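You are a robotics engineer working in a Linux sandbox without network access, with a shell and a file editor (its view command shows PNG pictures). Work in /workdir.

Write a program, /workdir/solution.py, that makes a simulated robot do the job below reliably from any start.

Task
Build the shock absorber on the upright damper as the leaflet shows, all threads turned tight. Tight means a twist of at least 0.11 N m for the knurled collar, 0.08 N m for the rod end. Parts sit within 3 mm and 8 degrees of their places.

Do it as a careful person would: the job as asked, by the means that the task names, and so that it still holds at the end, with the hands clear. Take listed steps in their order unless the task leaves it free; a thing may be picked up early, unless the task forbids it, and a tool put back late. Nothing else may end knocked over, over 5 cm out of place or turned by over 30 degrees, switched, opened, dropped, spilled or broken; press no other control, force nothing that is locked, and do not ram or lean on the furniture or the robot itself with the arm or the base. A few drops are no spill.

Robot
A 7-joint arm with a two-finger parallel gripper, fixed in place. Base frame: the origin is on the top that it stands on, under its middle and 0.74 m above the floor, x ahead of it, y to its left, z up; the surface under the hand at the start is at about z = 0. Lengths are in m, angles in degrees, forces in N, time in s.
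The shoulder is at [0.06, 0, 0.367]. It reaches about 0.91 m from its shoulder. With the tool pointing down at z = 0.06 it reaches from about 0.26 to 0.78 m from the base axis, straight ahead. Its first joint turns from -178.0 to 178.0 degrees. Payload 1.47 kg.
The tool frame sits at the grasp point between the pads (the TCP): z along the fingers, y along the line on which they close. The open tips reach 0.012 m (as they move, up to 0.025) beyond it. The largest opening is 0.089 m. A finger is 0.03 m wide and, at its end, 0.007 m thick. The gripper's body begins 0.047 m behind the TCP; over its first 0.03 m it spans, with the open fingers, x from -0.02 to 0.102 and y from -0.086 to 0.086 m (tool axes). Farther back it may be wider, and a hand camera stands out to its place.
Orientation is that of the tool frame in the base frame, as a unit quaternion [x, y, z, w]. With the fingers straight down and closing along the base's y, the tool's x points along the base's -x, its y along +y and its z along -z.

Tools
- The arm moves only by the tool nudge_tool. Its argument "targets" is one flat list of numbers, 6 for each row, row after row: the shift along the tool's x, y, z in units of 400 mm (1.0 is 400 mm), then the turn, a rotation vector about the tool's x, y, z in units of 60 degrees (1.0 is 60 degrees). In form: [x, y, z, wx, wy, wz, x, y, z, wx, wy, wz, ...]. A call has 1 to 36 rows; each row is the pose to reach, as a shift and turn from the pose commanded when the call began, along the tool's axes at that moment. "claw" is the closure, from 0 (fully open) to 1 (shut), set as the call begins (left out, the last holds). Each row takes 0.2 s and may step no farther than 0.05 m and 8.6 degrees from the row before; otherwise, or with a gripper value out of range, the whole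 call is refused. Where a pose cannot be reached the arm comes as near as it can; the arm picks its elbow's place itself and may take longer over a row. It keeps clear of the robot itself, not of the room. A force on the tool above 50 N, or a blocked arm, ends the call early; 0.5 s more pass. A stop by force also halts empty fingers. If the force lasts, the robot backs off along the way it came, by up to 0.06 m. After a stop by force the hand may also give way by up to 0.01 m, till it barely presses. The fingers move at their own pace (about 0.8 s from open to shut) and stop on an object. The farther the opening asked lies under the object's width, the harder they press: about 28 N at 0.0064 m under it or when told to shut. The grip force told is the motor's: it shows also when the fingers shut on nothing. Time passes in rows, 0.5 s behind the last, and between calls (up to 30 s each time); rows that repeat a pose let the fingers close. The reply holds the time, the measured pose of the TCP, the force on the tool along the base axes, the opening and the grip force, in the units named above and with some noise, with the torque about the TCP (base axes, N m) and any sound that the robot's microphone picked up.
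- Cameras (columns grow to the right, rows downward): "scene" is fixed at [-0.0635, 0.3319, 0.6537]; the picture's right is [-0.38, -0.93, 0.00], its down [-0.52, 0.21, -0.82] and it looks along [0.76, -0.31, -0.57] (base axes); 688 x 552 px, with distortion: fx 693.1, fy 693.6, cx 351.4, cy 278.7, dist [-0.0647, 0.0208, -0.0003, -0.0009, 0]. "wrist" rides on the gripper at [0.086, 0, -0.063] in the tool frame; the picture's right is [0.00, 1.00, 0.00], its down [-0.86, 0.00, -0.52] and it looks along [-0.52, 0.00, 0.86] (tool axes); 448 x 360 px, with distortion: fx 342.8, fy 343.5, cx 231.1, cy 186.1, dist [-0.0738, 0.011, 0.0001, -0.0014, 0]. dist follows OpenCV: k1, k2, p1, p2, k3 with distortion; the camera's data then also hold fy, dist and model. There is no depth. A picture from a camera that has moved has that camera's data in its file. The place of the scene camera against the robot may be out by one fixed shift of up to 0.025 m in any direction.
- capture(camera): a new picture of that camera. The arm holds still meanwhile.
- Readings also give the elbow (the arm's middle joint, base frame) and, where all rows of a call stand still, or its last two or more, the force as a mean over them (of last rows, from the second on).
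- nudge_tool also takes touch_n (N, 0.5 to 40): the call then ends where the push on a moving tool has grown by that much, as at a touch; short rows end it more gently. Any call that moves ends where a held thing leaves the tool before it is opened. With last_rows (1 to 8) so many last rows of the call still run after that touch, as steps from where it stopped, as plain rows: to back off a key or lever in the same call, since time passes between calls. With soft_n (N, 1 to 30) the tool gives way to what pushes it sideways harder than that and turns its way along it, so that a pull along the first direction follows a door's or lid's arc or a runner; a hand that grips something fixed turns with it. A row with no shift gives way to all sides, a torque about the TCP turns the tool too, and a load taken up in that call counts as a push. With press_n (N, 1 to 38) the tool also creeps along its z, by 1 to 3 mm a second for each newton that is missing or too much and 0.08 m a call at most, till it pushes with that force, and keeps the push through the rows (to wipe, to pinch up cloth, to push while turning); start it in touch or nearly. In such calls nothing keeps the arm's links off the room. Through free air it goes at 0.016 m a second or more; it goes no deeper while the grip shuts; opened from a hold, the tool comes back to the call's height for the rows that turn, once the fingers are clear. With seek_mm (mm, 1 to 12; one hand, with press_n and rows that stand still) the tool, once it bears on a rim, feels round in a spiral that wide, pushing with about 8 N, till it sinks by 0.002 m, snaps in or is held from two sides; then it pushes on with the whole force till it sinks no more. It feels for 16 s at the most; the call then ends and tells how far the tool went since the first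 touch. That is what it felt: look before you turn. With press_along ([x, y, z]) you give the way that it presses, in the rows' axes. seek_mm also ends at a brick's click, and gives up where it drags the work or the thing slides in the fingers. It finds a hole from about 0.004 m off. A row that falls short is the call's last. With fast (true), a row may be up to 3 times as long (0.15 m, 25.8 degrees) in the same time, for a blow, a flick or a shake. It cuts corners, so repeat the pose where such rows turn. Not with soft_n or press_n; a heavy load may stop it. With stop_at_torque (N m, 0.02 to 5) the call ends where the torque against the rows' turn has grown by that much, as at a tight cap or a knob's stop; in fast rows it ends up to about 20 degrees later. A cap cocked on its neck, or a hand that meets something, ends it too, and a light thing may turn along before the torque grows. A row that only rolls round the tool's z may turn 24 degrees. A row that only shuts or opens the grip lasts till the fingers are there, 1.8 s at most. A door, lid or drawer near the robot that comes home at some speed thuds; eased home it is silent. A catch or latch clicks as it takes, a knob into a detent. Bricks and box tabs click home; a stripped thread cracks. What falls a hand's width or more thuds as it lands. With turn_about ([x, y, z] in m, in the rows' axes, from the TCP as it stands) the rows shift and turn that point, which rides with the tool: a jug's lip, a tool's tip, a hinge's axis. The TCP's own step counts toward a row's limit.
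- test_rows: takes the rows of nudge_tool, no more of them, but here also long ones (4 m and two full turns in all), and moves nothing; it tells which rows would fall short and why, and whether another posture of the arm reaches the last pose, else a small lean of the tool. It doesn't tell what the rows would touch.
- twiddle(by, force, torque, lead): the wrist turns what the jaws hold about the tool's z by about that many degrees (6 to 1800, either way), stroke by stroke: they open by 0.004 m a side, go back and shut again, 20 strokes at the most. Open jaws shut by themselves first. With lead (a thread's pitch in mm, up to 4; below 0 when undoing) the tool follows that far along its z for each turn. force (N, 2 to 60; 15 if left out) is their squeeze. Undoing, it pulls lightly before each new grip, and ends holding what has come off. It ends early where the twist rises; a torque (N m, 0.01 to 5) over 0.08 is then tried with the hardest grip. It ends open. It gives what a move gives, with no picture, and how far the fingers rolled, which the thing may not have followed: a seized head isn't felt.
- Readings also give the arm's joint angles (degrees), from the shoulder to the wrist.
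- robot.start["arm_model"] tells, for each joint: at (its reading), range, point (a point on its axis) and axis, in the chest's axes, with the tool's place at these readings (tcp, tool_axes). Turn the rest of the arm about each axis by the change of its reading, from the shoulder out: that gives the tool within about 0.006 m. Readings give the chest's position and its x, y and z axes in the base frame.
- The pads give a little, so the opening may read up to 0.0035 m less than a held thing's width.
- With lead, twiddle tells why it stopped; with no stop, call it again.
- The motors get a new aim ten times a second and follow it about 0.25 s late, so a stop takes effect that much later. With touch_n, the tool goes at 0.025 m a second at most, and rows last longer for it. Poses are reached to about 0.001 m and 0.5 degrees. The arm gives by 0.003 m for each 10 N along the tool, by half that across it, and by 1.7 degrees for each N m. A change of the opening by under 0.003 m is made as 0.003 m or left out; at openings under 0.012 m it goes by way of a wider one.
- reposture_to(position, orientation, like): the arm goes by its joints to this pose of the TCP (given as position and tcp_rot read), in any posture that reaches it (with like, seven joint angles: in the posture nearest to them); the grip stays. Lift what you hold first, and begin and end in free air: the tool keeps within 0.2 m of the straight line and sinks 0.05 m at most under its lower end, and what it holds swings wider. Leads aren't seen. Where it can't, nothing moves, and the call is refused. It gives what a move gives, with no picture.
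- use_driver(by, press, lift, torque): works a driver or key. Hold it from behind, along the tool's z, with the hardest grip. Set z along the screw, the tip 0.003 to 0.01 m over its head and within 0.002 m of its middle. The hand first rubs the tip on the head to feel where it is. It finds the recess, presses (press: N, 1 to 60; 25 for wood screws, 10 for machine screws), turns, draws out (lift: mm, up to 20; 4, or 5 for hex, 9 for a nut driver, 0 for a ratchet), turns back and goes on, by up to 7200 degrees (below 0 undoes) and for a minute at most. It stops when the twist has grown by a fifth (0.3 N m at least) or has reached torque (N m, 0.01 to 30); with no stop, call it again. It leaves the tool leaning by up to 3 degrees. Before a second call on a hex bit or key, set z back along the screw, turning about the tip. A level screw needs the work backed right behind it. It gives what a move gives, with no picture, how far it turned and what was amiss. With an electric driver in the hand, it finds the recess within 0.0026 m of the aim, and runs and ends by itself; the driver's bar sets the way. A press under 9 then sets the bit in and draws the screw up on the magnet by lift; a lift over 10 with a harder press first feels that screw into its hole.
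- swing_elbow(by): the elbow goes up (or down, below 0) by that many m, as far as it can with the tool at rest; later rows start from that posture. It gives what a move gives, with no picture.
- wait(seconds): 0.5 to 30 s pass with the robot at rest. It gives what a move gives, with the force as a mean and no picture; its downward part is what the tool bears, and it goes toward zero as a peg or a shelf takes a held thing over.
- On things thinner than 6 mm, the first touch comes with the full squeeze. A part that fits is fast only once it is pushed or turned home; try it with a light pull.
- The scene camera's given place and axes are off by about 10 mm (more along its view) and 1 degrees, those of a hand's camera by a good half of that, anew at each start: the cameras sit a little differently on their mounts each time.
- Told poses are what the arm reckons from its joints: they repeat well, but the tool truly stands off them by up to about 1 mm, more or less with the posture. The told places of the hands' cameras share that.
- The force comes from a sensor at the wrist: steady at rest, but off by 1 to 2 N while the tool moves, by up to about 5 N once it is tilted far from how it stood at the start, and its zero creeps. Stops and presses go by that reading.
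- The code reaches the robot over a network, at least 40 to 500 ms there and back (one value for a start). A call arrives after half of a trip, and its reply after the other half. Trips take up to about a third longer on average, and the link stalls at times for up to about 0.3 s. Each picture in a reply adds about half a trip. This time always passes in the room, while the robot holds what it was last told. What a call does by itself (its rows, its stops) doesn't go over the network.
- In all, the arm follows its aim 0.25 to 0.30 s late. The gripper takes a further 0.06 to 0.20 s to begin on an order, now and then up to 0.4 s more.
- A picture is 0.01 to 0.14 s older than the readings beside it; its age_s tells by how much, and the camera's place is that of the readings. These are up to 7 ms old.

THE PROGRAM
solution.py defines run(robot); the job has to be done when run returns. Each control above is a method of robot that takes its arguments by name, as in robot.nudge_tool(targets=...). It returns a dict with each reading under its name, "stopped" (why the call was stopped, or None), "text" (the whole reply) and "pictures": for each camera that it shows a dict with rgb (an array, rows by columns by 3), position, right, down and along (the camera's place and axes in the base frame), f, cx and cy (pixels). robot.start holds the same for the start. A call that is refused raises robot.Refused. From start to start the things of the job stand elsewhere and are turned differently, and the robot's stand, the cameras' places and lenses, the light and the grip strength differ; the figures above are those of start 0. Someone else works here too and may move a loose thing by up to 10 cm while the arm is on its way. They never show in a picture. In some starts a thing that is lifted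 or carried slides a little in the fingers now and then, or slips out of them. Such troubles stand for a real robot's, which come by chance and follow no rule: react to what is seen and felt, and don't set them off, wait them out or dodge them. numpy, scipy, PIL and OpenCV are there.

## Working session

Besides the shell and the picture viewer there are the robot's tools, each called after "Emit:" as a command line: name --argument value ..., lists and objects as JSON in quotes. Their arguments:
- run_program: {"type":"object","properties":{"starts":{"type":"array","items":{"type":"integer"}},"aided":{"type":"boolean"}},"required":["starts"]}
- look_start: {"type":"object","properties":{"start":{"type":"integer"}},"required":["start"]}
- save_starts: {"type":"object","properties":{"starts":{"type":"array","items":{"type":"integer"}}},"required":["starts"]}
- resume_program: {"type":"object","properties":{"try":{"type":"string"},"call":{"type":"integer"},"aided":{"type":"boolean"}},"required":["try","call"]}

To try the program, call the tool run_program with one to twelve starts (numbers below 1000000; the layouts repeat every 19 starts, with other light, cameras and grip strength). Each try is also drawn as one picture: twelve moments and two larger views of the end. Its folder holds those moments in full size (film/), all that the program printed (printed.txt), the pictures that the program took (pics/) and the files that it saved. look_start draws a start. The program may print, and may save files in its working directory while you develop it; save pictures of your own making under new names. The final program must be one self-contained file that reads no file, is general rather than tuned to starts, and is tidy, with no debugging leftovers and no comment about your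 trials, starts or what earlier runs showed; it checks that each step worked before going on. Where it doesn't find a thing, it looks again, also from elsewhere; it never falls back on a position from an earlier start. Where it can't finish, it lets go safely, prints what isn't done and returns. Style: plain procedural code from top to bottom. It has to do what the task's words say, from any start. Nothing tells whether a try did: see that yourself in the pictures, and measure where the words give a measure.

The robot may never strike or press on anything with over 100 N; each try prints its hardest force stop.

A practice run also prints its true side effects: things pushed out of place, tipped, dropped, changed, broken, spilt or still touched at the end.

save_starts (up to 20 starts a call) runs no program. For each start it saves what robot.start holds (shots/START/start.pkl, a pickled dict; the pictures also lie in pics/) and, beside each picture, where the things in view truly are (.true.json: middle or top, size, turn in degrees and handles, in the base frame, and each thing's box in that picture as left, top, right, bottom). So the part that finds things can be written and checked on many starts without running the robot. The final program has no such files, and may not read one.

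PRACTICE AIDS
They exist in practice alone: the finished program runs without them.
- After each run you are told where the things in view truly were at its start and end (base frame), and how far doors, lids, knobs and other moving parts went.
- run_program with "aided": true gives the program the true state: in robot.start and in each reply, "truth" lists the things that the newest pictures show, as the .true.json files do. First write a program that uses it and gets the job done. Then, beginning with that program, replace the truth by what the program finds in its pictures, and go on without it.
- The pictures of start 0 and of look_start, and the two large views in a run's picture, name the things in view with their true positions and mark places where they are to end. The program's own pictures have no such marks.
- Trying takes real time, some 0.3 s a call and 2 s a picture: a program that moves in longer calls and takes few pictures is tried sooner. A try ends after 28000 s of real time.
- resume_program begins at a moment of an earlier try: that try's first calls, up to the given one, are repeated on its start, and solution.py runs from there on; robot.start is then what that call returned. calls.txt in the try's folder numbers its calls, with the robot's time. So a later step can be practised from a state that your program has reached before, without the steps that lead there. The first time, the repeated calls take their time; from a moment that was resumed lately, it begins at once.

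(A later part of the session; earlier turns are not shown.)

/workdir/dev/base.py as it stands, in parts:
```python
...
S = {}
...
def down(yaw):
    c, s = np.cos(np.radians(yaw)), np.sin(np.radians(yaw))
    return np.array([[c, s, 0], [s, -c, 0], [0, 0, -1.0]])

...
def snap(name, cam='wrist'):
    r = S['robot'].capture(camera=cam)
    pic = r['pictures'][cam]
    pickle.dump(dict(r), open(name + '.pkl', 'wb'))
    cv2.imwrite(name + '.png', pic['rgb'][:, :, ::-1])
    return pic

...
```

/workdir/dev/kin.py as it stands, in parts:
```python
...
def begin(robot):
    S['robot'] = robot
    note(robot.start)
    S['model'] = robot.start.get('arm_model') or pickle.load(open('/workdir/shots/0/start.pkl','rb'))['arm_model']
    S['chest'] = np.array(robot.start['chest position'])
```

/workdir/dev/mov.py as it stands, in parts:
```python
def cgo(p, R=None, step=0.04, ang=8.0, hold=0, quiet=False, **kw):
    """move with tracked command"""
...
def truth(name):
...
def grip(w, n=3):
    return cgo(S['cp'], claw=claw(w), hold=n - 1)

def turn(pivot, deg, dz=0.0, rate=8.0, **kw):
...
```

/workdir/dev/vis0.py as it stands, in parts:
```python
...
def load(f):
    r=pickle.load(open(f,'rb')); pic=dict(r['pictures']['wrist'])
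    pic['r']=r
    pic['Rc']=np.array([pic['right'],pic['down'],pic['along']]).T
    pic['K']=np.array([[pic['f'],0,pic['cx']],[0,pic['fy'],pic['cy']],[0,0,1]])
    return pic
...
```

```bash
cd /workdir; R=runs/013_start0; grep -E '^(go|turn|   truth|repost)' $R/printed.txt | head -28| cut -c1-170
```

```text
repost [ 18.  15.   0. 143.  -0.  22. -73.] -> [0.4402, 0.125, 0.0999] [16.7, 14.9, 1.4, 143.6, -1.2, 21.5, -71.9] None 370.6
go [0.44   0.1255 0.06  ] err [ 0.5 -0.6 -0.3] [-0.08  0.08 -0.03] F [-0.3, 0.7, -0.7] T [-0.1, -0.06, 0.02] w 0.0344 0.0 None t 371.6
go [0.44   0.1255 0.039 ] err [ 0.5 -0.7 -0.1] [-0.08  0.08 -0.03] F [-0.3, 0.4, -0.3] T [-0.06, -0.06, 0.03] w 0.0344 0.0 None t 372.7
go [0.44   0.1255 0.039 ] err [ 0.6 -0.6 -0.1] [-0.08 -0.08 -0.03] F [-0.3, 0.3, -0.3] T [-0.05, -0.05, 0.02] w 0.0188 28.2 None t 374.3
go [0.44   0.1255 0.19  ] err [-0.3 -0.7 -0.5] [-0.08  0.08 -0.03] F [-0.3, 0.4, -0.8] T [-0.04, -0.04, 0.0] w 0.0188 28.3 None t 375.8
go [ 0.5652 -0.0195  0.19  ] err [-0.5  0.9  0.3] [-0.06 -0.1   0.1 ] F [-0.5, 0.4, -0.6] T [-0.05, -0.08, 0.01] w 0.0188 27.8 None t 378.1
go [ 0.5652 -0.0195  0.177 ] err [ 0.3  0.5 -0.2] [-0.06 -0.1   0.1 ] F [-0.5, 0.1, -0.6] T [0.01, -0.07, 0.01] w 0.0188 27.8 None t 378.9
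   truth rod end [0.565, -0.018, 0.153] -150.0 0 [0.138, 0.167]
go [ 0.5652 -0.0195  0.16  ] err [0.2 0.1 6.9] [-0.06 -0.1   0.1 ] F [1.7, -1.3, -0.6] T [-0.05, -0.02, 0.01] w 0.0188 27.7 stopped in row 11: the force on the tool chang
   truth rod end [0.565, -0.02, 0.143] -151.0 0 [0.128, 0.157]
turn -30 yaw 89.9 err [-0.1  0.   0. ] z 0.1669 F [-0.8, -0.2, 5.0] T [-0.05, 0.0, 0.02] tz 0.020 w 0.0188 None t 383.3 None
turn -30 yaw 59.9 err [-0.1  0.1 -0.1] z 0.1668 F [-1.7, 0.0, 3.8] T [-0.07, 0.0, 0.02] tz 0.020 w 0.0188 None t 384.5 None
turn -30 yaw 30.0 err [-0.1  0.3 -0.1] z 0.1667 F [-1.5, 0.3, 2.3] T [-0.08, -0.05, 0.0] tz 0.000 w 0.0188 None t 385.8 None
turn -30 yaw -0.1 err [-0.1  0.4 -0.1] z 0.1666 F [-2.0, 0.5, 4.3] T [-0.08, 0.0, 0.01] tz 0.010 w 0.0188 None t 387.0 None
turn -30 yaw -30.2 err [ 0.1  0.4 -0.1] z 0.1665 F [-1.4, 1.7, 4.7] T [-0.08, -0.07, 0.0] tz 0.000 w 0.0188 None t 388.2 None
turn -30 yaw -59.8 err [ 0.3  0.5 -0.1] z 0.1664 F [1.1, 0.3, 1.4] T [-0.11, -0.18, 0.02] tz 0.020 w 0.0188 None t 389.8 None
   truth rod end [0.565, -0.02, 0.142] 30.0 0 [0.127, 0.157]
go [ 0.565  -0.0196  0.1664] err [-0.4  0.3 -1.5] [ 0.17  0.3  -0.1 ] F [-0.5, 0.4, -0.6] T [-0.05, -0.06, 0.01] w 0.0344 0.1 None t 391.5
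   truth rod end [0.565, -0.02, 0.142] 30.0 0 [0.127, 0.157]
turn 180 yaw 120.3 err [-0.9  1.4 -1.6] z 0.1648 F [-0.3, 0.4, -0.6] T [-0.05, -0.05, 0.0] tz 0.000 w 0.0344 None t 394.2 None
go [ 0.5654 -0.0194  0.1664] err [-0.3  0.2 -1.6] [-0.26  0.02  0.16] F [0.5, 0.3, -0.6] T [-0.08, -0.01, 0.01] w 0.0188 23.6 None t 395.8
turn -30 yaw 89.8 err [-0.2  0.2 -1.8] z 0.1646 F [-3.3, -0.2, 6.0] T [-0.09, 0.03, 0.0] tz 0.001 w 0.0188 None t 397.2 None
turn -30 yaw 59.7 err [-0.2  0.3  0. ] z 0.1646 F [-2.4, 0.0, 3.3] T [-0.11, -0.07, 0.01] tz 0.010 w 0.0188 None t 398.4 None
turn -30 yaw 30.1 err [-0.1  0.4 -0.1] z 0.1645 F [-1.4, 0.2, 2.1] T [-0.1, -0.06, 0.01] tz 0.010 w 0.0188 None t 399.7 None
turn -30 yaw -0.2 err [ 0.1  0.5 -0.1] z 0.1644 F [-3.6, 0.4, 4.9] T [-0.03, -0.05, 0.02] tz 0.021 w 0.0188 None t 400.9 None
turn -30 yaw -30.3 err [ 0.   0.4 -0.1] z 0.1643 F [0.7, -0.5, 3.4] T [-0.09, -0.08, 0.02] tz 0.020 w 0.0188 None t 402.1 None
turn -30 yaw -60.0 err [ 0.1  0.3 -0.1] z 0.1642 F [1.8, -0.5, 1.3] T [-0.12, -0.1, 0.03] tz 0.030 w 0.0188 None t 403.4 None
   truth rod end [0.565, -0.02, 0.142] -151.0 0 [0.127, 0.157]
```

```bash
cd /workdir; tail -1 runs/013_start0/calls.txt; cat > dev/e11.py <<'EOF'
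D = np.array([0.5652, -0.0195, 0])
def run(robot):
    begin(robot)
    S['cp'], S['cR'] = S['p'].copy(), S['R'].copy()
    for k in range(14):
        r = turn(D, -180, dz=-0.0005, rate=8, stop_at_torque=0.04)
        truth('rod end')
        if r['stopped']:
            break
        grip(0.035)
        turn(D, 180, rate=20)
        grip(0.008)
    for k in range(8):
        r = turn(D, -2)
        truth('rod end')
        if r['torque'][2] > 0.17:
            break
    grip(0.035)
    truth('rod end')
    cgo(D + [0, 0, 0.22], down(90))
    snap('end')
EOF
cat dev/base.py dev/kin.py dev/mov.py dev/e11.py > solution.py
```

```text
369 422.6 s nudge_tool
```

Emit:
resume_program --try "runs/013_start0" --call 369 --aided true

```text
start 0: the program ran to its end; ended at 540 s after 62 calls; force stops 0; side effects: none; picture: runs/014_start0/film.png
truly, at the start (base frame, m): short spring middle [0.599, -0.086, 0.011], turned 87.0 degrees; spring divider middle [0.512, 0.079, 0.005], turned -142.0 degrees; bump stop middle [0.387, 0.057, 0.007], turned 68.0 degrees; long spring middle [0.672, 0.147, 0.024], turned 160.0 degrees; spring cup middle [0.676, 0.072, 0.006], turned 105.0 degrees; knurled collar middle [0.582, 0.12, 0.005], turned -11.0 degrees; rod end middle [0.456, 0.036, 0.006], turned -103.0 degrees; leaflet middle [0.531, -0.219, 0.133], turned -180.0 degrees
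truly, at the end (base frame, m): short spring middle [0.565, -0.019, 0.052], turned 86.0 degrees; spring divider middle [0.565, -0.02, 0.065], turned -140.0 degrees; bump stop middle [0.355, -0.011, 0.007], turned 65.0 degrees; long spring middle [0.565, -0.02, 0.09], turned 160.0 degrees; spring cup middle [0.565, -0.02, 0.116], turned 104.0 degrees; knurled collar middle [0.565, -0.02, 0.037], turned -19.0 degrees; rod end middle [0.565, -0.02, 0.138], turned -17.0 degrees; leaflet middle [0.531, -0.219, 0.133], turned -180.0 degrees
] 30.0 0 [0.123, 0.153]
go [ 0.5654 -0.0199  0.1569] err [-0.2  0.5 -0.6] [ 0.1  -0.06  0.1 ] F [-0.2, 0.7, -0.3] T [-0.1, -0.02, 0.0] w 0.0353 0.0 None t 524.0
turn 180 yaw 120.3 err [-0.7 -0.8 -0.9] z 0.156 F [-0.5, -0.1, -0.5] T [-0.01, -0.1, -0.01] tz -0.010 w 0.0353 None t 526.4 None
go [ 0.565  -0.0191  0.1569] err [ 0.1  0.2 -0.8] [ 0.04 -0.16  0.1 ] F [-0.2, 1.1, -0.1] T [-0.14, 0.0, -0.01] w 0.0188 24.3 None t 528.2
turn -180 yaw 89.4 err [0. 0. 0.] z 0.1561 F [0.0, 1.2, 0.0] T [-0.09, -0.02, -0.02] tz -0.020 w 0.0188 stopped in row 5: the torque grew by the amount asked; the commanded pose is now the measured one t 530.3 None
   truth rod end [0.565, -0.02, 0.138] -1.0 0 [0.123, 0.153]
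turn -2 yaw 87.2 err [0.1 0.  0. ] z 0.1561 F [-0.3, 0.6, 0.0] T [-0.09, -0.06, 0.01] tz 0.010 w 0.0188 None t 531.1 None
   truth rod end [0.565, -0.02, 0.138] -3.0 0 [0.123, 0.153]
turn -2 yaw 85.5 err [0.1 0.  0. ] z 0.1561 F [0.0, 0.5, -0.1] T [-0.13, -0.02, 0.02] tz 0.020 w 0.0188 None t 532.0 None
   truth rod end [0.565, -0.02, 0.138] -5.0 0 [0.123, 0.153]
turn -2 yaw 83.4 err [0. 0. 0.] z 0.1561 F [-0.1, 0.6, 0.1] T [-0.13, -0.02, 0.01] tz 0.010 w 0.0188 None t 532.9 None
   truth rod end [0.565, -0.02, 0.138] -7.0 0 [0.123, 0.153]
turn -2 yaw 81.2 err [0. 0. 0.] z 0.1561 F [-0.1, 0.8, -0.1] T [-0.1, -0.03, 0.01] tz 0.010 w 0.0188 None t 533.8 None
   truth rod end [0.565, -0.02, 0.138] -9.0 0 [0.123, 0.153]
turn -2 yaw 79.3 err [-0.   0.  -0.1] z 0.156 F [0.1, 1.1, -0.1] T [-0.1, 0.01, 0.02] tz 0.020 w 0.0188 None t 534.6 None
   truth rod end [0.565, -0.02, 0.138] -11.0 0 [0.123, 0.153]
turn -2 yaw 77.3 err [ 0.1  0.1 -0.1] z 0.156 F [0.2, 1.1, 0.1] T [-0.12, 0.01, 0.02] tz 0.020 w 0.0188 None t 535.5 None
   truth rod end [0.565, -0.02, 0.138] -13.0 0 [0.123, 0.153]
turn -2 yaw 75.3 err [ 0.   0.1 -0.1] z 0.156 F [-0.1, 0.5, 0.0] T [-0.1, -0.03, 0.01] tz 0.010 w 0.0188 None t 536.4 None
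   truth rod end [0.565, -0.02, 0.138] -15.0 0 [0.123, 0.153]
turn -2 yaw 73.4 err [ 0.   0.1 -0.1] z 0.156 F [0.1, 0.6, 0.2] T [-0.12, 0.01, 0.01] tz 0.010 w 0.0188 None t 537.3 None
   truth rod end [0.565, -0.02, 0.138] -17.0 0 [0.123, 0.153]
go [ 0.5656 -0.0189  0.1561] err [ 0.   0.1 -0.1] [0.01 0.01 0.07] F [0.0, 0.8, 0.0] T [-0.11, 0.01, 0.0] w 0.0353 0.0 None t 539.0
   truth rod end [0.565, -0.02, 0.138] -17.0 0 [0.123, 0.153]
go [ 0.5652 -0.0195  0.22  ] err [-0.4  0.3 -0.1] [ 0.16 -0.   -0.16] F [-0.4, 0.9, -0.4] T [-0.12, -0.07, 0.0] w 0.0353 0.0 None t 540.2
```

```bash
cd /workdir; R=runs/014_start0; grep -E '^(turn -|   truth|repost)' $R/printed.txt | cut -c1-150 | head -24
```

```text
turn -180 yaw -60.1 err [ 0.3  0.4 -0.1] z 0.1603 F [-0.2, 1.6, -0.4] T [-0.02, -0.1, 0.01] tz 0.011 w 0.0188 None t 430.9 None
   truth rod end [0.565, -0.02, 0.141] -152.0 0 [0.126, 0.156]
turn -180 yaw -60.1 err [-0.   0.2  0.2] z 0.1601 F [0.8, 3.0, -0.4] T [-0.05, -0.08, 0.01] tz 0.011 w 0.0188 None t 444.8 None
   truth rod end [0.565, -0.02, 0.141] 29.0 0 [0.126, 0.155]
turn -180 yaw -59.9 err [-0.1  0.5  0.3] z 0.1597 F [0.5, 2.3, 2.4] T [-0.08, -0.06, 0.02] tz 0.020 w 0.0188 None t 458.1 None
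   truth rod end [0.565, -0.02, 0.14] -151.0 0 [0.125, 0.155]
turn -180 yaw -60.1 err [ 0.3  0.4 -0.3] z 0.1586 F [-0.1, 1.1, -0.6] T [-0.01, -0.09, 0.02] tz 0.021 w 0.0188 None t 468.9 None
   truth rod end [0.565, -0.02, 0.14] 29.0 0 [0.125, 0.155]
turn -180 yaw -60.0 err [ 0.2  0.3 -0.1] z 0.1583 F [0.1, 1.4, -0.6] T [-0.07, -0.04, 0.02] tz 0.021 w 0.0188 None t 482.2 None
   truth rod end [0.565, -0.02, 0.139] -150.0 0 [0.125, 0.154]
turn -180 yaw -60.1 err [-0.   0.6 -0.7] z 0.1572 F [0.1, 1.4, -0.7] T [-0.07, -0.03, 0.02] tz 0.020 w 0.0188 None t 496.1 None
   truth rod end [0.565, -0.02, 0.139] 29.0 0 [0.124, 0.154]
turn -180 yaw -60.1 err [-0.1  0.3 -0.4] z 0.157 F [0.6, 2.9, -0.5] T [-0.1, -0.08, 0.01] tz 0.010 w 0.0188 None t 508.6 None
   truth rod end [0.565, -0.02, 0.139] -151.0 0 [0.124, 0.153]
turn -180 yaw -59.9 err [-0.2  0.5 -0.6] z 0.1563 F [1.0, 2.7, -0.3] T [-0.07, -0.03, 0.01] tz 0.010 w 0.0188 None t 522.4 None
   truth rod end [0.565, -0.02, 0.138] 30.0 0 [0.123, 0.153]
turn -180 yaw 89.4 err [0. 0. 0.] z 0.1561 F [0.0, 1.2, 0.0] T [-0.09, -0.02, -0.02] tz -0.020 w 0.0188 stopped in row 5: the torque grew by the amoun
   truth rod end [0.565, -0.02, 0.138] -1.0 0 [0.123, 0.153]
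turn -2 yaw 87.2 err [0.1 0.  0. ] z 0.1561 F [-0.3, 0.6, 0.0] T [-0.09, -0.06, 0.01] tz 0.010 w 0.0188 None t 531.1 None
   truth rod end [0.565, -0.02, 0.138] -3.0 0 [0.123, 0.153]
turn -2 yaw 85.5 err [0.1 0.  0. ] z 0.1561 F [0.0, 0.5, -0.1] T [-0.13, -0.02, 0.02] tz 0.020 w 0.0188 None t 532.0 None
   truth rod end [0.565, -0.02, 0.138] -5.0 0 [0.123, 0.153]
turn -2 yaw 83.4 err [0. 0. 0.] z 0.1561 F [-0.1, 0.6, 0.1] T [-0.13, -0.02, 0.01] tz 0.010 w 0.0188 None t 532.9 None
   truth rod end [0.565, -0.02, 0.138] -7.0 0 [0.123, 0.153]
```

```bash
cd /workdir; cat > dev/e11.py <<'EOF'
D = np.array([0.5652, -0.0195, 0])
def run(robot):
    begin(robot)
    S['cp'], S['cR'] = S['p'].copy(), S['R'].copy()
    grip(0.035)
    cgo(D + [0, 0, 0.159], down(163))
    grip(0.008)
    for k in range(6):
        r = turn(D, -180, dz=-0.0004, rate=5, stop_at_torque=0.07)
        truth('rod end')
        if r['stopped']:
            break
        grip(0.035)
        turn(D, 180, rate=20)
        grip(0.008)
    for k in range(12):
        r = turn(D, -2)
        truth('rod end')
        if r['torque'][2] > 0.25:
            break
    print(r['text'])
    grip(0.035)
    truth('rod end')
    cgo(D + [0, 0, 0.22], down(90))
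    snap('end')
EOF
cat dev/base.py dev/kin.py dev/mov.py dev/e11.py > solution.py; tail -5 runs/014_start0/calls.txt
```

```text
427 537.3 s capture
428 539.0 s nudge_tool
429 539.0 s capture
430 540.2 s nudge_tool
431 540.3 s capture
```

Emit:
resume_program --try "runs/014_start0" --call 428 --aided true

```text
start 0: the program ran to its end; ended at 563 s after 27 calls; force stops 0; side effects: none; picture: runs/015_start0/film.png
truly, at the start (base frame, m): short spring middle [0.599, -0.086, 0.011], turned 87.0 degrees; spring divider middle [0.512, 0.079, 0.005], turned -142.0 degrees; bump stop middle [0.387, 0.057, 0.007], turned 68.0 degrees; long spring middle [0.672, 0.147, 0.024], turned 160.0 degrees; spring cup middle [0.676, 0.072, 0.006], turned 105.0 degrees; knurled collar middle [0.582, 0.12, 0.005], turned -11.0 degrees; rod end middle [0.456, 0.036, 0.006], turned -103.0 degrees; leaflet middle [0.531, -0.219, 0.133], turned -180.0 degrees
truly, at the end (base frame, m): short spring middle [0.565, -0.019, 0.052], turned 86.0 degrees; spring divider middle [0.565, -0.02, 0.065], turned -140.0 degrees; bump stop middle [0.355, -0.011, 0.007], turned 65.0 degrees; long spring middle [0.565, -0.02, 0.09], turned 160.0 degrees; spring cup middle [0.565, -0.02, 0.116], turned 104.0 degrees; knurled collar middle [0.565, -0.02, 0.037], turned -19.0 degrees; rod end middle [0.565, -0.02, 0.138], turned -151.0 degrees; leaflet middle [0.531, -0.219, 0.133], turned -180.0 degrees
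 measured one t 550.3 None
   truth rod end [0.565, -0.02, 0.138] -136.0 0 [0.123, 0.153]
turn -2 yaw 41.9 err [ 0. -0.  0.] z 0.1585 F [-0.5, 0.1, 0.2] T [-0.13, 0.0, 0.08] tz 0.080 w 0.0101 None t 551.2 None
   truth rod end [0.565, -0.02, 0.138] -138.0 0 [0.123, 0.153]
turn -2 yaw 40.0 err [ 0. -0.  0.] z 0.1585 F [-0.4, 0.7, 0.0] T [-0.14, -0.05, 0.1] tz 0.100 w 0.0101 None t 552.2 None
   truth rod end [0.565, -0.02, 0.138] -139.0 0 [0.123, 0.153]
turn -2 yaw 38.1 err [ 0. -0.  0.] z 0.1585 F [-0.2, 0.8, 0.0] T [-0.1, -0.01, 0.14] tz 0.140 w 0.0101 None t 553.1 None
   truth rod end [0.565, -0.02, 0.138] -141.0 0 [0.123, 0.153]
turn -2 yaw 35.7 err [0.  0.1 0. ] z 0.1585 F [0.0, 0.7, 0.1] T [-0.09, 0.03, 0.15] tz 0.150 w 0.0101 None t 553.9 None
   truth rod end [0.565, -0.02, 0.138] -143.0 0 [0.123, 0.153]
turn -2 yaw 34.0 err [0.  0.1 0. ] z 0.1585 F [-0.3, 0.5, 0.3] T [-0.1, -0.03, 0.15] tz 0.150 w 0.0104 None t 554.8 None
   truth rod end [0.565, -0.02, 0.138] -145.0 0 [0.123, 0.153]
turn -2 yaw 32.0 err [0.  0.1 0. ] z 0.1585 F [-0.1, 0.5, 0.3] T [-0.13, -0.01, 0.15] tz 0.150 w 0.0104 None t 555.7 None
   truth rod end [0.565, -0.02, 0.138] -147.0 0 [0.123, 0.153]
turn -2 yaw 30.0 err [0. 0. 0.] z 0.1585 F [-0.3, 0.6, -0.1] T [-0.13, -0.03, 0.14] tz 0.140 w 0.0104 None t 556.6 None
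   truth rod end [0.565, -0.02, 0.138] -149.0 0 [0.123, 0.153]
turn -2 yaw 28.0 err [0. 0. 0.] z 0.1585 F [-0.2, 0.9, 0.1] T [-0.14, -0.02, 0.19] tz 0.190 w 0.0104 None t 557.4 None
   truth rod end [0.565, -0.02, 0.138] -151.0 0 [0.123, 0.153]
turn -2 yaw 26.1 err [0.  0.1 0. ] z 0.1585 F [0.3, 0.8, 0.0] T [-0.1, 0.0, 0.34] tz 0.340 w 0.0109 None t 558.8 None
   truth rod end [0.565, -0.02, 0.138] -151.0 0 [0.123, 0.153]
time: 558.8
position: [0.565, -0.0194, 0.1585]
tcp_rot: [0.974, 0.226, -0.003, 0.001]
ft_force: [0.3, 0.8, 0.0]
torque: [-0.1, 0.0, 0.34]
grip_width: 0.0109
grasp_force: 17.9
joint angles: [0.8, 21.0, -3.1, 119.7, 1.5, 39.6, -29.2]
elbow: [0.2141, -0.0011, 0.6219]
joints allow a turn about the tool's z of: [240.0, -190.0]
chest position: [-0.0, 0.0, 0.3669]
chest axes: [[1.0, 0.0, 0.0], [0.0, 1.0, 0.0], [0.0, 0.0, 1.0]]
go [ 0.565  -0.0195  0.1585] err [ 0.   0.1 -0.1] [-0.18 -0.04 -0.14] F [0.1, 0.8, 0.1] T [-0.11, 0.01, 0.01] w 0.0353 0.0 None t 560.5
   truth rod end [0.565, -0.02, 0.138] -151.0 0 [0.123, 0.153]
go [ 0.5652 -0.0195  0.22  ] err [-0.2  0.3  0.5] [-0.16 -0.16  0.16] F [-0.1, 1.0, -0.1] T [-0.14, -0.02, 0.0] w 0.0353 0.0 None t 563.0
```

```bash
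cd /workdir; R=runs/015_start0; grep -E '^(turn -|   truth|repost)' $R/printed.txt | cut -c1-190 | head -34
```

```text
turn -180 yaw 43.7 err [0. 0. 0.] z 0.1585 F [-1.0, 0.0, 0.1] T [-0.14, -0.05, -0.08] tz -0.080 w 0.0101 stopped in row 25: the torque grew by the amount asked; the commanded pose is now the
   truth rod end [0.565, -0.02, 0.138] -136.0 0 [0.123, 0.153]
turn -2 yaw 41.9 err [ 0. -0.  0.] z 0.1585 F [-0.5, 0.1, 0.2] T [-0.13, 0.0, 0.08] tz 0.080 w 0.0101 None t 551.2 None
   truth rod end [0.565, -0.02, 0.138] -138.0 0 [0.123, 0.153]
turn -2 yaw 40.0 err [ 0. -0.  0.] z 0.1585 F [-0.4, 0.7, 0.0] T [-0.14, -0.05, 0.1] tz 0.100 w 0.0101 None t 552.2 None
   truth rod end [0.565, -0.02, 0.138] -139.0 0 [0.123, 0.153]
turn -2 yaw 38.1 err [ 0. -0.  0.] z 0.1585 F [-0.2, 0.8, 0.0] T [-0.1, -0.01, 0.14] tz 0.140 w 0.0101 None t 553.1 None
   truth rod end [0.565, -0.02, 0.138] -141.0 0 [0.123, 0.153]
turn -2 yaw 35.7 err [0.  0.1 0. ] z 0.1585 F [0.0, 0.7, 0.1] T [-0.09, 0.03, 0.15] tz 0.150 w 0.0101 None t 553.9 None
   truth rod end [0.565, -0.02, 0.138] -143.0 0 [0.123, 0.153]
turn -2 yaw 34.0 err [0.  0.1 0. ] z 0.1585 F [-0.3, 0.5, 0.3] T [-0.1, -0.03, 0.15] tz 0.150 w 0.0104 None t 554.8 None
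   truth rod end [0.565, -0.02, 0.138] -145.0 0 [0.123, 0.153]
turn -2 yaw 32.0 err [0.  0.1 0. ] z 0.1585 F [-0.1, 0.5, 0.3] T [-0.13, -0.01, 0.15] tz 0.150 w 0.0104 None t 555.7 None
   truth rod end [0.565, -0.02, 0.138] -147.0 0 [0.123, 0.153]
turn -2 yaw 30.0 err [0. 0. 0.] z 0.1585 F [-0.3, 0.6, -0.1] T [-0.13, -0.03, 0.14] tz 0.140 w 0.0104 None t 556.6 None
   truth rod end [0.565, -0.02, 0.138] -149.0 0 [0.123, 0.153]
turn -2 yaw 28.0 err [0. 0. 0.] z 0.1585 F [-0.2, 0.9, 0.1] T [-0.14, -0.02, 0.19] tz 0.190 w 0.0104 None t 557.4 None
   truth rod end [0.565, -0.02, 0.138] -151.0 0 [0.123, 0.153]
turn -2 yaw 26.1 err [0.  0.1 0. ] z 0.1585 F [0.3, 0.8, 0.0] T [-0.1, 0.0, 0.34] tz 0.340 w 0.0109 None t 558.8 None
   truth rod end [0.565, -0.02, 0.138] -151.0 0 [0.123, 0.153]
   truth rod end [0.565, -0.02, 0.138] -151.0 0 [0.123, 0.153]
```

Emit:
save_starts --starts '[19,20,21,22,23,24,25,26,27,28,29,30,31,32,33,34,35,36,37,38]'

```text
shots/19: start.pkl, pics/000_scene.true.json, pics/000_wrist.true.json
shots/20: start.pkl, pics/000_scene.true.json, pics/000_wrist.true.json
shots/21: start.pkl, pics/000_scene.true.json, pics/000_wrist.true.json
shots/22: start.pkl, pics/000_scene.true.json, pics/000_wrist.true.json
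shots/23: start.pkl, pics/000_scene.true.json, pics/000_wrist.true.json
shots/24: start.pkl, pics/000_scene.true.json, pics/000_wrist.true.json
shots/25: start.pkl, pics/000_scene.true.json, pics/000_wrist.true.json
shots/26: start.pkl, pics/000_scene.true.json, pics/000_wrist.true.json
shots/27: start.pkl, pics/000_scene.true.json, pics/000_wrist.true.json
shots/28: start.pkl, pics/000_scene.true.json, pics/000_wrist.true.json
shots/29: start.pkl, pics/000_scene.true.json, pics/000_wrist.true.json
shots/30: start.pkl, pics/000_scene.true.json, pics/000_wrist.true.json
shots/31: start.pkl, pics/000_scene.true.json, pics/000_wrist.true.json
shots/32: start.pkl, pics/000_scene.true.json, pics/000_wrist.true.json
shots/33: start.pkl, pics/000_scene.true.json, pics/000_wrist.true.json
shots/34: start.pkl, pics/000_scene.true.json, pics/000_wrist.true.json
shots/35: start.pkl, pics/000_scene.true.json, pics/000_wrist.true.json
shots/36: start.pkl, pics/000_scene.true.json, pics/000_wrist.true.json
shots/37: start.pkl, pics/000_scene.true.json, pics/000_wrist.true.json
shots/38: start.pkl, pics/000_scene.true.json, pics/000_wrist.true.json
```

Emit:
save_starts --starts '[39,40,41,42,43,44,45,46,47,48,49,50,51,52,53,54,55,56,57,58]'

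```text
shots/39: start.pkl, pics/000_scene.true.json, pics/000_wrist.true.json
shots/40: start.pkl, pics/000_scene.true.json, pics/000_wrist.true.json
shots/41: start.pkl, pics/000_scene.true.json, pics/000_wrist.true.json
shots/42: start.pkl, pics/000_scene.true.json, pics/000_wrist.true.json
shots/43: start.pkl, pics/000_scene.true.json, pics/000_wrist.true.json
shots/44: start.pkl, pics/000_scene.true.json, pics/000_wrist.true.json
shots/45: start.pkl, pics/000_scene.true.json, pics/000_wrist.true.json
shots/46: start.pkl, pics/000_scene.true.json, pics/000_wrist.true.json
shots/47: start.pkl, pics/000_scene.true.json, pics/000_wrist.true.json
shots/48: start.pkl, pics/000_scene.true.json, pics/000_wrist.true.json
shots/49: start.pkl, pics/000_scene.true.json, pics/000_wrist.true.json
shots/50: start.pkl, pics/000_scene.true.json, pics/000_wrist.true.json
shots/51: start.pkl, pics/000_scene.true.json, pics/000_wrist.true.json
shots/52: start.pkl, pics/000_scene.true.json, pics/000_wrist.true.json
shots/53: start.pkl, pics/000_scene.true.json, pics/000_wrist.true.json
shots/54: start.pkl, pics/000_scene.true.json, pics/000_wrist.true.json
shots/55: start.pkl, pics/000_scene.true.json, pics/000_wrist.true.json
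shots/56: start.pkl, pics/000_scene.true.json, pics/000_wrist.true.json
shots/57: start.pkl, pics/000_scene.true.json, pics/000_wrist.true.json
shots/58: start.pkl, pics/000_scene.true.json, pics/000_wrist.true.json
```

```bash
cd /workdir
python3 - <<'EOF'
import pickle,cv2,numpy as np,json
ims=[]
for i in range(19,59):
    s=pickle.load(open(f'shots/{i}/start.pkl','rb'))
    s0=pickle.load(open(f'shots/{i%19}/start.pkl','rb'))
    if i<27: print(i,s['position'],s0['position'],s['pictures']['scene']['position'],s0['pictures']['scene']['position'],s['pictures']['wrist']['f'],s['pictures']['wrist']['cx'],s['pictures']['wrist']['dist'])
    im=cv2.resize(s['pictures']['wrist']['rgb'][:,:,::-1],(224,180),interpolation=cv2.INTER_AREA)
    cv2.putText(im,str(i),(5,20),0,.6,(0,0,255),2)
    ims.append(im)
cv2.imwrite('w/a.png',np.vstack([np.hstack(ims[k:k+8]) for k in range(0,40,8)]))
EOF
```

```text
19 [0.4575, 0.0709, 0.3265] [0.3112, -0.2383, 0.3415] [0.828  0.4085 0.814 ] [-0.0635  0.3319  0.6537] 342.8 231.1 [-0.0738  0.011   0.0001 -0.0014  0.    ]
20 [0.2361, 0.2962, 0.4139] [0.3296, 0.1388, 0.3154] [0.3611 1.1137 0.7029] [0.6883 1.0377 0.6142] 342.8 231.1 [-0.0738  0.011   0.0001 -0.0014  0.    ]
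21 [0.426, 0.2021, 0.3238] [0.311, -0.1971, 0.3182] [0.9494 0.4847 0.7654] [0.8754 0.4746 0.7992] 342.8 231.1 [-0.0738  0.011   0.0001 -0.0014  0.    ]
22 [0.4591, 0.0576, 0.3361] [0.3106, 0.3728, 0.3661] [0.4866 0.9308 0.5776] [0.4888 0.7878 0.7838] 342.8 231.1 [-0.0738  0.011   0.0001 -0.0014  0.    ]
23 [0.458, -0.0663, 0.3597] [0.2016, -0.4678, 0.4184] [ 0.7931 -0.3755  0.8265] [ 1.0019 -0.294   1.1372] 342.8 231.1 [-0.0738  0.011   0.0001 -0.0014  0.    ]
24 [0.4605, 0.044, 0.3693] [0.2857, -0.2992, 0.357] [ 1.1448 -0.5412  0.6446] [0.2322 0.2677 0.8191] 342.8 231.1 [-0.0738  0.011   0.0001 -0.0014  0.    ]
25 [0.4459, 0.1644, 0.3535] [0.3945, 0.242, 0.3565] [0.3529 0.9922 0.6767] [-0.4447  0.3671  0.6124] 342.8 231.1 [-0.0738  0.011   0.0001 -0.0014  0.    ]
26 [0.1012, 0.3565, 0.3361] [0.3945, 0.0371, 0.3781] [0.5315 0.9736 0.6862] [0.4778 0.8843 0.8634] 342.8 231.1 [-0.0738  0.011   0.0001 -0.0014  0.    ]
```

View /workdir/w/a.png

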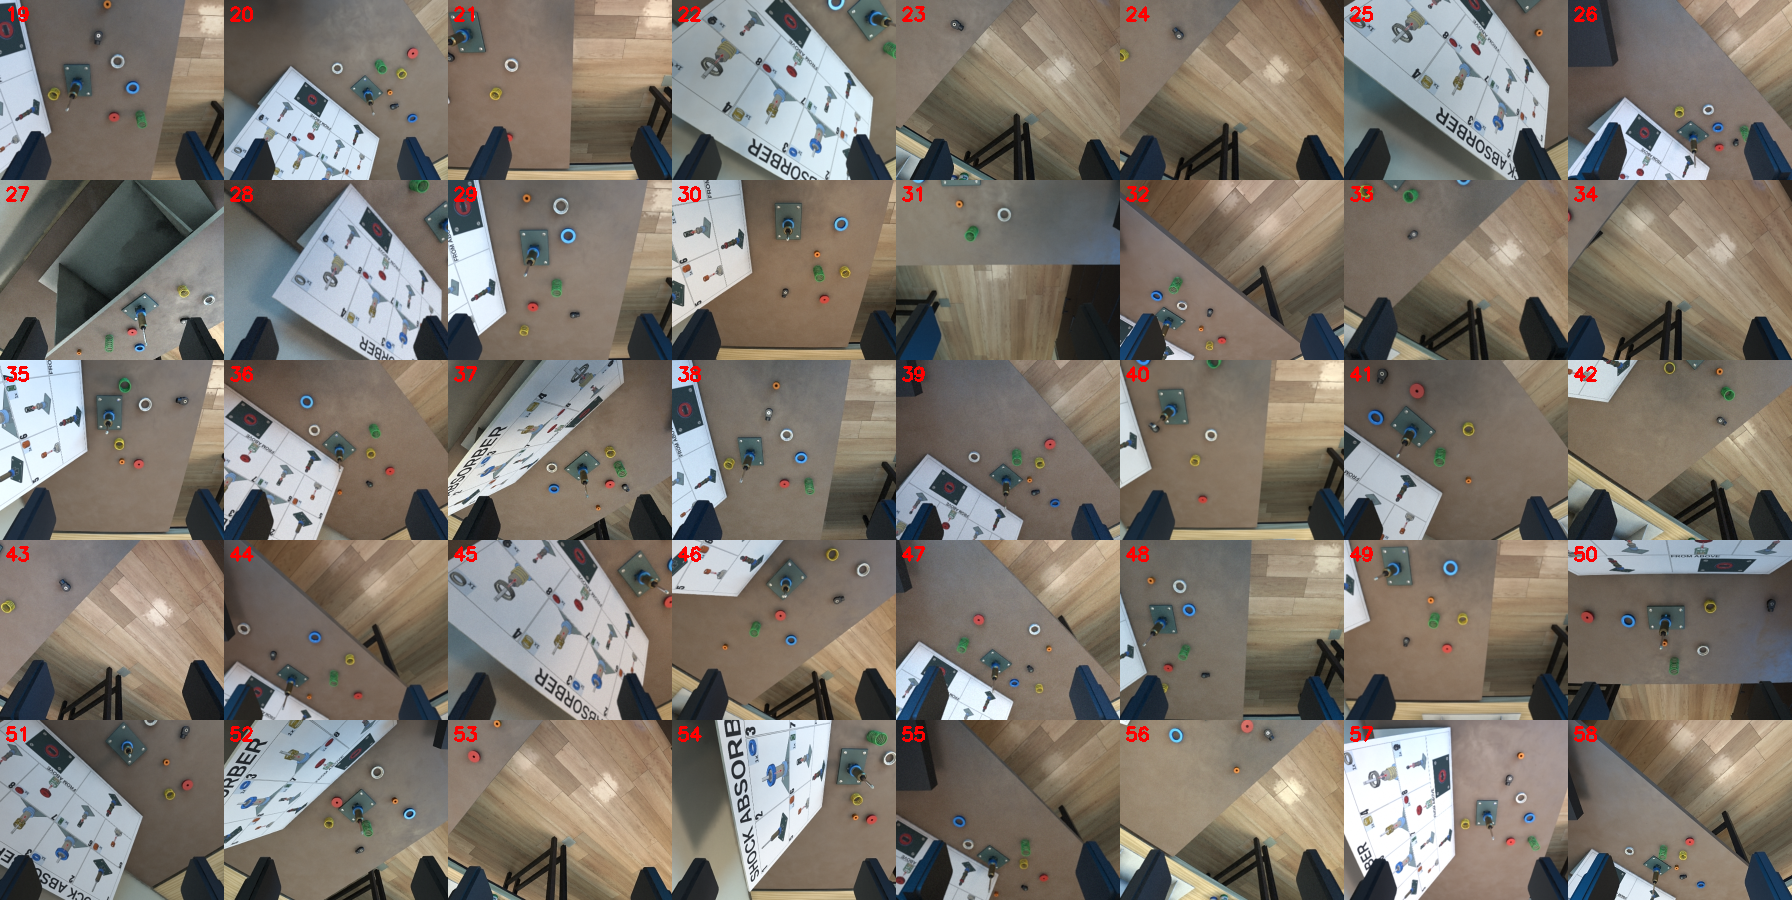

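```bash
cd /workdir; mkdir -p src; cat > src/a_head.py <<'EOF'
"""Builds the shock absorber on the upright damper, in the order that the leaflet shows."""
import cv2
import numpy as np
from scipy.optimize import least_squares
from scipy.spatial.transform import Rotation

# The parts, in the leaflet's order (m). rings: the outline as (height, radius) from the part's
# lower end; width: what the jaws close on; tips: how high the fingertips hold it; seat: the height
# of its lower end in the finished stack; mouth: the height at which it meets a close fit.
PARTS = {
    'knurled collar': dict(colour='blue', rings=[(0, .017), (.009, .017)],
                           width=.034, tips=.0015, seat=.038, mouth=.080),
    'short spring': dict(colour='yellow', rings=[(0, .013), (.022, .013)],
                         width=.026, tips=.012, seat=.041, mouth=.080),
    'spring divider': dict(colour='white', rings=[(0, .016), (.009, .016)],
                           width=.032, tips=.0015, seat=.060, mouth=.080),
    'bump stop': dict(colour='orange', rings=[(0, .0075), (.013, .0075)],
                      width=.015, tips=.003, seat=.083, mouth=.132),
    'long spring': dict(colour='green', rings=[(0, .013), (.048, .013)],
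                        width=.026, tips=.030, seat=.066, mouth=.080),
    'spring cup': dict(colour='red', rings=[(0, .010), (.004, .015), (.012, .015)],
                       width=.030, tips=.003, seat=.110, mouth=.132),
    'rod end': dict(colour='black', rings=[(0, .006), (.008, .006)],
                    width=.0105, tips=.013, seat=.1275, mouth=.132),
}
EYE_HEIGHT, EYE_RADIUS, EYE_THICKNESS = .0205, .0095, .0105    # the rod end's flat eye
ROD_TIP = .132
PLATE = np.array([.045, .032, .006])                           # half length, half width, top
SCREWS = np.array([[x, y, .007] for x in (-.0365, .0365) for y in (-.0235, .0235)])
LEAFLET_WIDTH, LEAFLET_HEIGHT, LEAFLET_SLOPE = .42, .265, 55.0
UP = np.array([0.0, 0.0, 1.0])

S = {}    # what is known in this run: readings, aim, camera mount, damper, parts


def heading(angle):
    return np.array([np.cos(np.radians(angle)), np.sin(np.radians(angle)), 0.0])


def bearing(vector):
    return np.degrees(np.arctan2(vector[1], vector[0]))


def wrap(angle):
    return (angle + 180) % 360 - 180


def turn(axis, angle):
    return Rotation.from_rotvec(np.asarray(axis, float) * angle, degrees=True).as_matrix()


def turn_between(first, second):
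    """Rotation vector in degrees from one orientation to another, in the first one's axes."""
    return Rotation.from_matrix(first.T @ second).as_rotvec(degrees=True)


def hand(yaw, lean=0.0):
    """Fingers down with the camera towards yaw; a positive lean lowers the camera's side."""
    return turn(UP, yaw) @ np.diag([1.0, -1.0, -1.0]) @ turn([0, 1, 0], -lean)

EOF
cat > src/c_cam.py <<'EOF'

# ---------------------------------------------------------------- pictures

def view_of(picture):
    rgb = cv2.GaussianBlur(picture['rgb'].astype(np.float32), (0, 0), 0.6) + 6
    return dict(rgb=rgb, origin=np.array(picture['position'], float), fix=np.zeros(6),
                axes=np.array([picture['right'], picture['down'], picture['along']], float).T,
                matrix=np.array([[picture['f'], 0, picture['cx']],
                                 [0, picture.get('fy', picture['f']), picture['cy']], [0, 0, 1]]),
                dist=np.array(picture.get('dist', np.zeros(5)), float))


def camera_pose(view):
    fix = view['fix']
    return (view['origin'] + view['axes'] @ fix[:3],
            view['axes'] @ Rotation.from_rotvec(fix[3:]).as_matrix())


def project(view, points):
    origin, axes = camera_pose(view)
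    local = (np.asarray(points) - origin) @ axes
    depth = np.maximum(local[..., 2], 1e-3)
    x, y = np.clip(local[..., 0] / depth, -1.5, 1.5), np.clip(local[..., 1] / depth, -1.5, 1.5)
    k1, k2, p1, p2, k3 = view['dist']
    r2 = x * x + y * y
    gain = 1 + r2 * (k1 + r2 * (k2 + r2 * k3))
    u = x * gain + 2 * p1 * x * y + p2 * (r2 + 2 * x * x)
    v = y * gain + p1 * (r2 + 2 * y * y) + 2 * p2 * x * y
    m = view['matrix']
    return np.stack([m[0, 0] * u + m[0, 2], m[1, 1] * v + m[1, 2]], -1)


def on_level(view, pixel, height):
    """Where the ray through a pixel meets the given height."""
    origin, axes = camera_pose(view)
    x, y = cv2.undistortPoints(np.array([[pixel]], float), view['matrix'], view['dist'])[0, 0]
    ray = axes @ [x, y, 1.0]
    return origin + ray * (height - origin[2]) / min(ray[2], -1e-3)


def sample(view, image, points):
    """The image at a grid of points in the room; zero where they are out of the picture."""
    pixels = project(view, points).astype(np.float32)
    return cv2.remap(image, pixels[..., 0], pixels[..., 1], cv2.INTER_LINEAR)


def ring(radius, count=48):
    angles = np.arange(count) * 2 * np.pi / count
    return radius * np.stack([np.cos(angles), np.sin(angles), 0 * angles], -1)


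def tints(rgb):
    """Logarithms of red over green, blue over green, and brightness."""
    logs = np.log(np.maximum(rgb, 1))
    return logs[..., 0] - logs[..., 1], logs[..., 2] - logs[..., 1], logs.mean(-1)


def spot_damper(view):
    """Rough place of the damper: a blue cap on a dark green plate on the bare table."""
    red, blue, _ = tints(view['rgb'])
    count, _, stats, middles = cv2.connectedComponentsWithStats((blue - red > 0.7).astype(np.uint8))
    best, best_score = None, 0.12
    for k in range(1, count):
        place = on_level(view, middles[k], 0.026) * [1, 1, 0]
        distance = np.linalg.norm(place - view['origin'])
        size = np.sqrt(stats[k, cv2.CC_STAT_AREA]) * distance / view['matrix'][0, 0]
        if not (0.005 < size < 0.05 and 0.2 < np.linalg.norm(place) < 0.85):
            continue
        bands = []
        for radii in ((0.022, 0.026, 0.030), (0.065, 0.075, 0.085)):
            seen = sample(view, view['rgb'], np.array([ring(r) + place + 0.005 * UP for r in radii]))
            seen = seen[seen.min(-1) > 5]
            if len(seen) > 70:
                bands.append([np.median(t) for t in tints(seen)])
        if len(bands) == 2:
            plate, table = bands
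            score = table[0] - plate[0]
            if table[0] - table[1] > 0.05 and table[2] - plate[2] < 0.95 and plate[1] < 0.25 and score > best_score:
                best, best_score = place, score
    return best


def spot_screws(view, place, yaws):
    """The plate's middle, its heading and the pixels of its screw heads (None where hidden)."""
    step, half = 0.0005, 160
    x, y = np.meshgrid(*2 * [np.arange(-half, half + 1) * step])
    grid = np.stack([place[0] + x, place[1] + y, 0 * x + SCREWS[0, 2]], -1)
    flat = np.log(np.maximum(sample(view, np.ascontiguousarray(view['rgb'][..., 0]), grid), 6))
    disc = cv2.getStructuringElement(cv2.MORPH_ELLIPSE, (23, 23))
    heads = cv2.morphologyEx(cv2.GaussianBlur(flat, (0, 0), 1), cv2.MORPH_TOPHAT, disc)
    heads = np.minimum(heads, 0.6)
    spots = cv2.GaussianBlur(heads, (0, 0), 3) - cv2.GaussianBlur(heads, (0, 0), 9)
    reach, best = 55, (-1, None, None)
    for yaw in yaws:
        offsets = np.rint(SCREWS @ turn(UP, yaw).T / step).astype(int)[:, :2] + half - reach
        total = sum(spots[j:j + 2 * reach + 1, i:i + 2 * reach + 1] for i, j in offsets)
        _, score, _, corner = cv2.minMaxLoc(total)
        if score > best[0]:
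            best = (score, yaw, offsets + corner)
    score, yaw, cells = best
    pixels = []
    for i, j in cells:
        patch = flat[j - 13:j + 14, i - 13:i + 14]
        rim = np.concatenate([patch[0], patch[-1], patch[:, 0], patch[:, -1]])
        _, labels = cv2.connectedComponents((patch > np.median(rim) + 0.4).astype(np.uint8))
        inner = [k for k in np.unique(labels[8:19, 8:19]) if k]
        head = np.isin(labels, inner).astype(np.uint8)
        pixels.append(None)
        if head.any() and not (head[[0, -1]].any() or head[:, [0, -1]].any()):
            moments = cv2.moments(cv2.convexHull(cv2.findNonZero(head)))
            if 80 < moments['m00'] < 330:
                middle = np.array([moments['m10'], moments['m01'], 0]) / moments['m00']
                pixels[-1] = project(view, grid[j - 13, i - 13] + middle * step)
    middle = np.mean([grid[j, i] for i, j in cells], 0) * [1, 1, 0]
    return middle, yaw, pixels

EOF
cat > dev/lib.py <<'EOF'
import glob,pickle,json,sys,os
for f in sorted(glob.glob('/workdir/src/*.py')): exec(compile(open(f).read(),f,'exec'))
np.set_printoptions(precision=4,suppress=True,linewidth=170)
def things(i):
    d={}
    for j in range(i%19,59,19):
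        for c in ['scene','wrist']:
            for t in json.load(open(f'/workdir/shots/{j}/pics/000_{c}.true.json'))['things']: d.setdefault(t['name'],t)
    return d
EOF
cat > dev/t.py <<'EOF'
exec(open('dev/lib.py').read())
for L in range(19):
  out=[]
  for i in range(L,59,19):
    s=pickle.load(open(f'shots/{i}/start.pkl','rb'))
    lf=things(i).get('leaflet')
    for c in ('scene','wrist'):
        v=view_of(s['pictures'][c]); p=spot_damper(v)
        if p is None: out.append(c[0]+':-'); continue
        t=c[0]+':%.3f,%.3f'%tuple(p[:2])
        if c=='wrist':
            m,yaw,px=spot_screws(v,p,np.arange(0,180,1.5))
            q=turn(UP,lf['yaw']+180).T@(m-lf['centre']) if lf else [0,0]
            t+='(%d %.3f %.3f y%.0f)'%(sum(x is not None for x in px),q[0],q[1],(wrap(2*(yaw-lf['yaw']))/2 if lf else 99))
        out.append(t)
  print(L,' '.join(out))
for i in range(6):
    s=pickle.load(open(f'shots/{i}/start.pkl','rb')); v=view_of(s['pictures']['wrist']); R=Rotation.from_quat(s['tcp_rot']).as_matrix()
    print(R.T@(v['origin']-s['position']), (R.T@v['axes'])[:,2])
EOF
python3 dev/t.py
```

```text
0 s:0.573,-0.016 w:0.560,-0.033(3 0.037 0.190 y0) s:0.586,-0.019 w:0.560,-0.021(3 0.035 0.195 y-2) s:0.525,-0.025 w:0.554,-0.013(3 0.030 0.203 y0) s:0.567,-0.011 w:0.563,-0.021(3 0.039 0.199 y2)
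1 s:0.401,0.367 w:0.410,0.370(3 0.013 0.193 y0) s:0.394,0.389 w:0.419,0.379(3 0.023 0.189 y0) s:0.423,0.433 w:0.412,0.378(4 0.018 0.190 y0) s:0.389,0.405 w:0.406,0.390(4 0.023 0.199 y2)
2 s:0.461,-0.014 w:0.411,-0.023(3 0.022 0.204 y0) s:0.440,-0.044 w:0.413,-0.004(4 0.021 0.215 y0) s:0.386,-0.002 w:0.409,-0.011(4 0.017 0.209 y2)
3 s:0.407,0.232 w:0.401,0.261(4 0.025 0.220 y2) s:0.440,0.250 w:0.415,0.233(1 0.004 0.215 y27) s:0.407,0.245 w:0.409,0.236(4 0.013 0.197 y0)
4 s:0.238,-0.290 w:0.240,-0.285(4 -0.046 0.179 y-3) s:0.235,-0.251 w:- s:0.274,-0.278 w:0.286,-0.457(0 0.118 0.098 y39)
5 s:0.383,-0.283 w:0.366,-0.271(4 0.009 0.195 y0) s:- w:- s:0.368,-0.267 w:-
6 s:0.320,0.325 w:0.339,0.308(3 -0.049 0.180 y2) s:0.365,0.318 w:- s:0.359,0.376 w:0.349,0.303(4 -0.046 0.160 y2)
7 s:0.412,0.400 w:- s:0.422,0.403 w:0.390,0.384(2 0.018 0.166 y5) s:0.424,0.374 w:0.413,0.371(3 0.024 0.148 y5)
8 s:0.366,-0.302 w:- s:0.357,-0.283 w:0.347,-0.308(4 0.092 0.169 y-2) s:0.368,-0.289 w:0.344,-0.302(3 0.086 0.169 y-2)
9 s:0.398,0.390 w:0.405,0.386(4 0.020 0.205 y0) s:0.410,0.408 w:0.410,0.381(3 0.022 0.209 y0) s:0.412,0.396 w:0.391,0.384(4 0.010 0.214 y0)
10 s:0.523,0.004 w:0.510,-0.022(4 0.006 0.199 y0) s:0.545,-0.013 w:0.506,-0.026(3 0.002 0.191 y-2) s:0.528,-0.038 w:0.509,-0.018(3 0.005 0.196 y-2)
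11 s:0.453,0.088 w:0.462,0.063(4 0.066 0.188 y0) s:0.484,0.068 w:0.453,0.086(4 0.059 0.208 y0) s:0.472,0.126 w:0.466,0.084(4 0.068 0.201 y0)
12 s:0.039,-0.466 w:- s:0.020,-0.470 w:- s:0.032,-0.460 w:0.026,-0.467(4 0.024 0.206 y0)
13 s:0.367,0.264 w:- s:0.376,0.310 w:0.382,0.275(3 0.023 0.192 y-2) s:0.335,0.291 w:0.373,0.275(4 0.020 0.202 y0)
14 s:0.314,-0.283 w:0.309,-0.272(4 -0.003 0.197 y1) s:0.326,-0.242 w:- s:0.327,-0.269 w:0.315,-0.270(4 -0.001 0.201 y1)
15 s:0.315,-0.345 w:- s:0.326,-0.366 w:- s:0.275,-0.313 w:-
16 s:0.441,-0.009 w:0.457,-0.016(4 0.095 0.166 y0) s:0.437,0.025 w:0.463,-0.014(4 0.103 0.164 y0) s:0.474,-0.006 w:0.457,-0.021(4 0.094 0.162 y0)
17 s:0.417,0.304 w:0.404,0.302(2 0.139 0.148 y-5) s:0.424,0.332 w:0.408,0.313(3 0.149 0.144 y-5) s:0.444,0.334 w:0.402,0.318(4 0.150 0.149 y-6)
18 s:0.279,-0.346 w:0.232,-0.347(4 0.015 0.200 y-2) s:0.218,-0.349 w:0.239,-0.343(4 0.021 0.205 y2) s:0.264,-0.344 w:-
[ 0.0868  0.0007 -0.0628] [-0.5178 -0.001   0.8555]
[ 0.0863  0.0006 -0.0626] [-0.5159  0.0002  0.8566]
[ 0.0868  0.0007 -0.0625] [-0.5161  0.0003  0.8565]
[ 0.0865  0.0004 -0.0631] [-0.5177  0.002   0.8555]
[ 0.0853 -0.0001 -0.0629] [-0.5183 -0.0008  0.8552]
[ 0.0877  0.0005 -0.0624] [-0.5181  0.0004  0.8553]
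```

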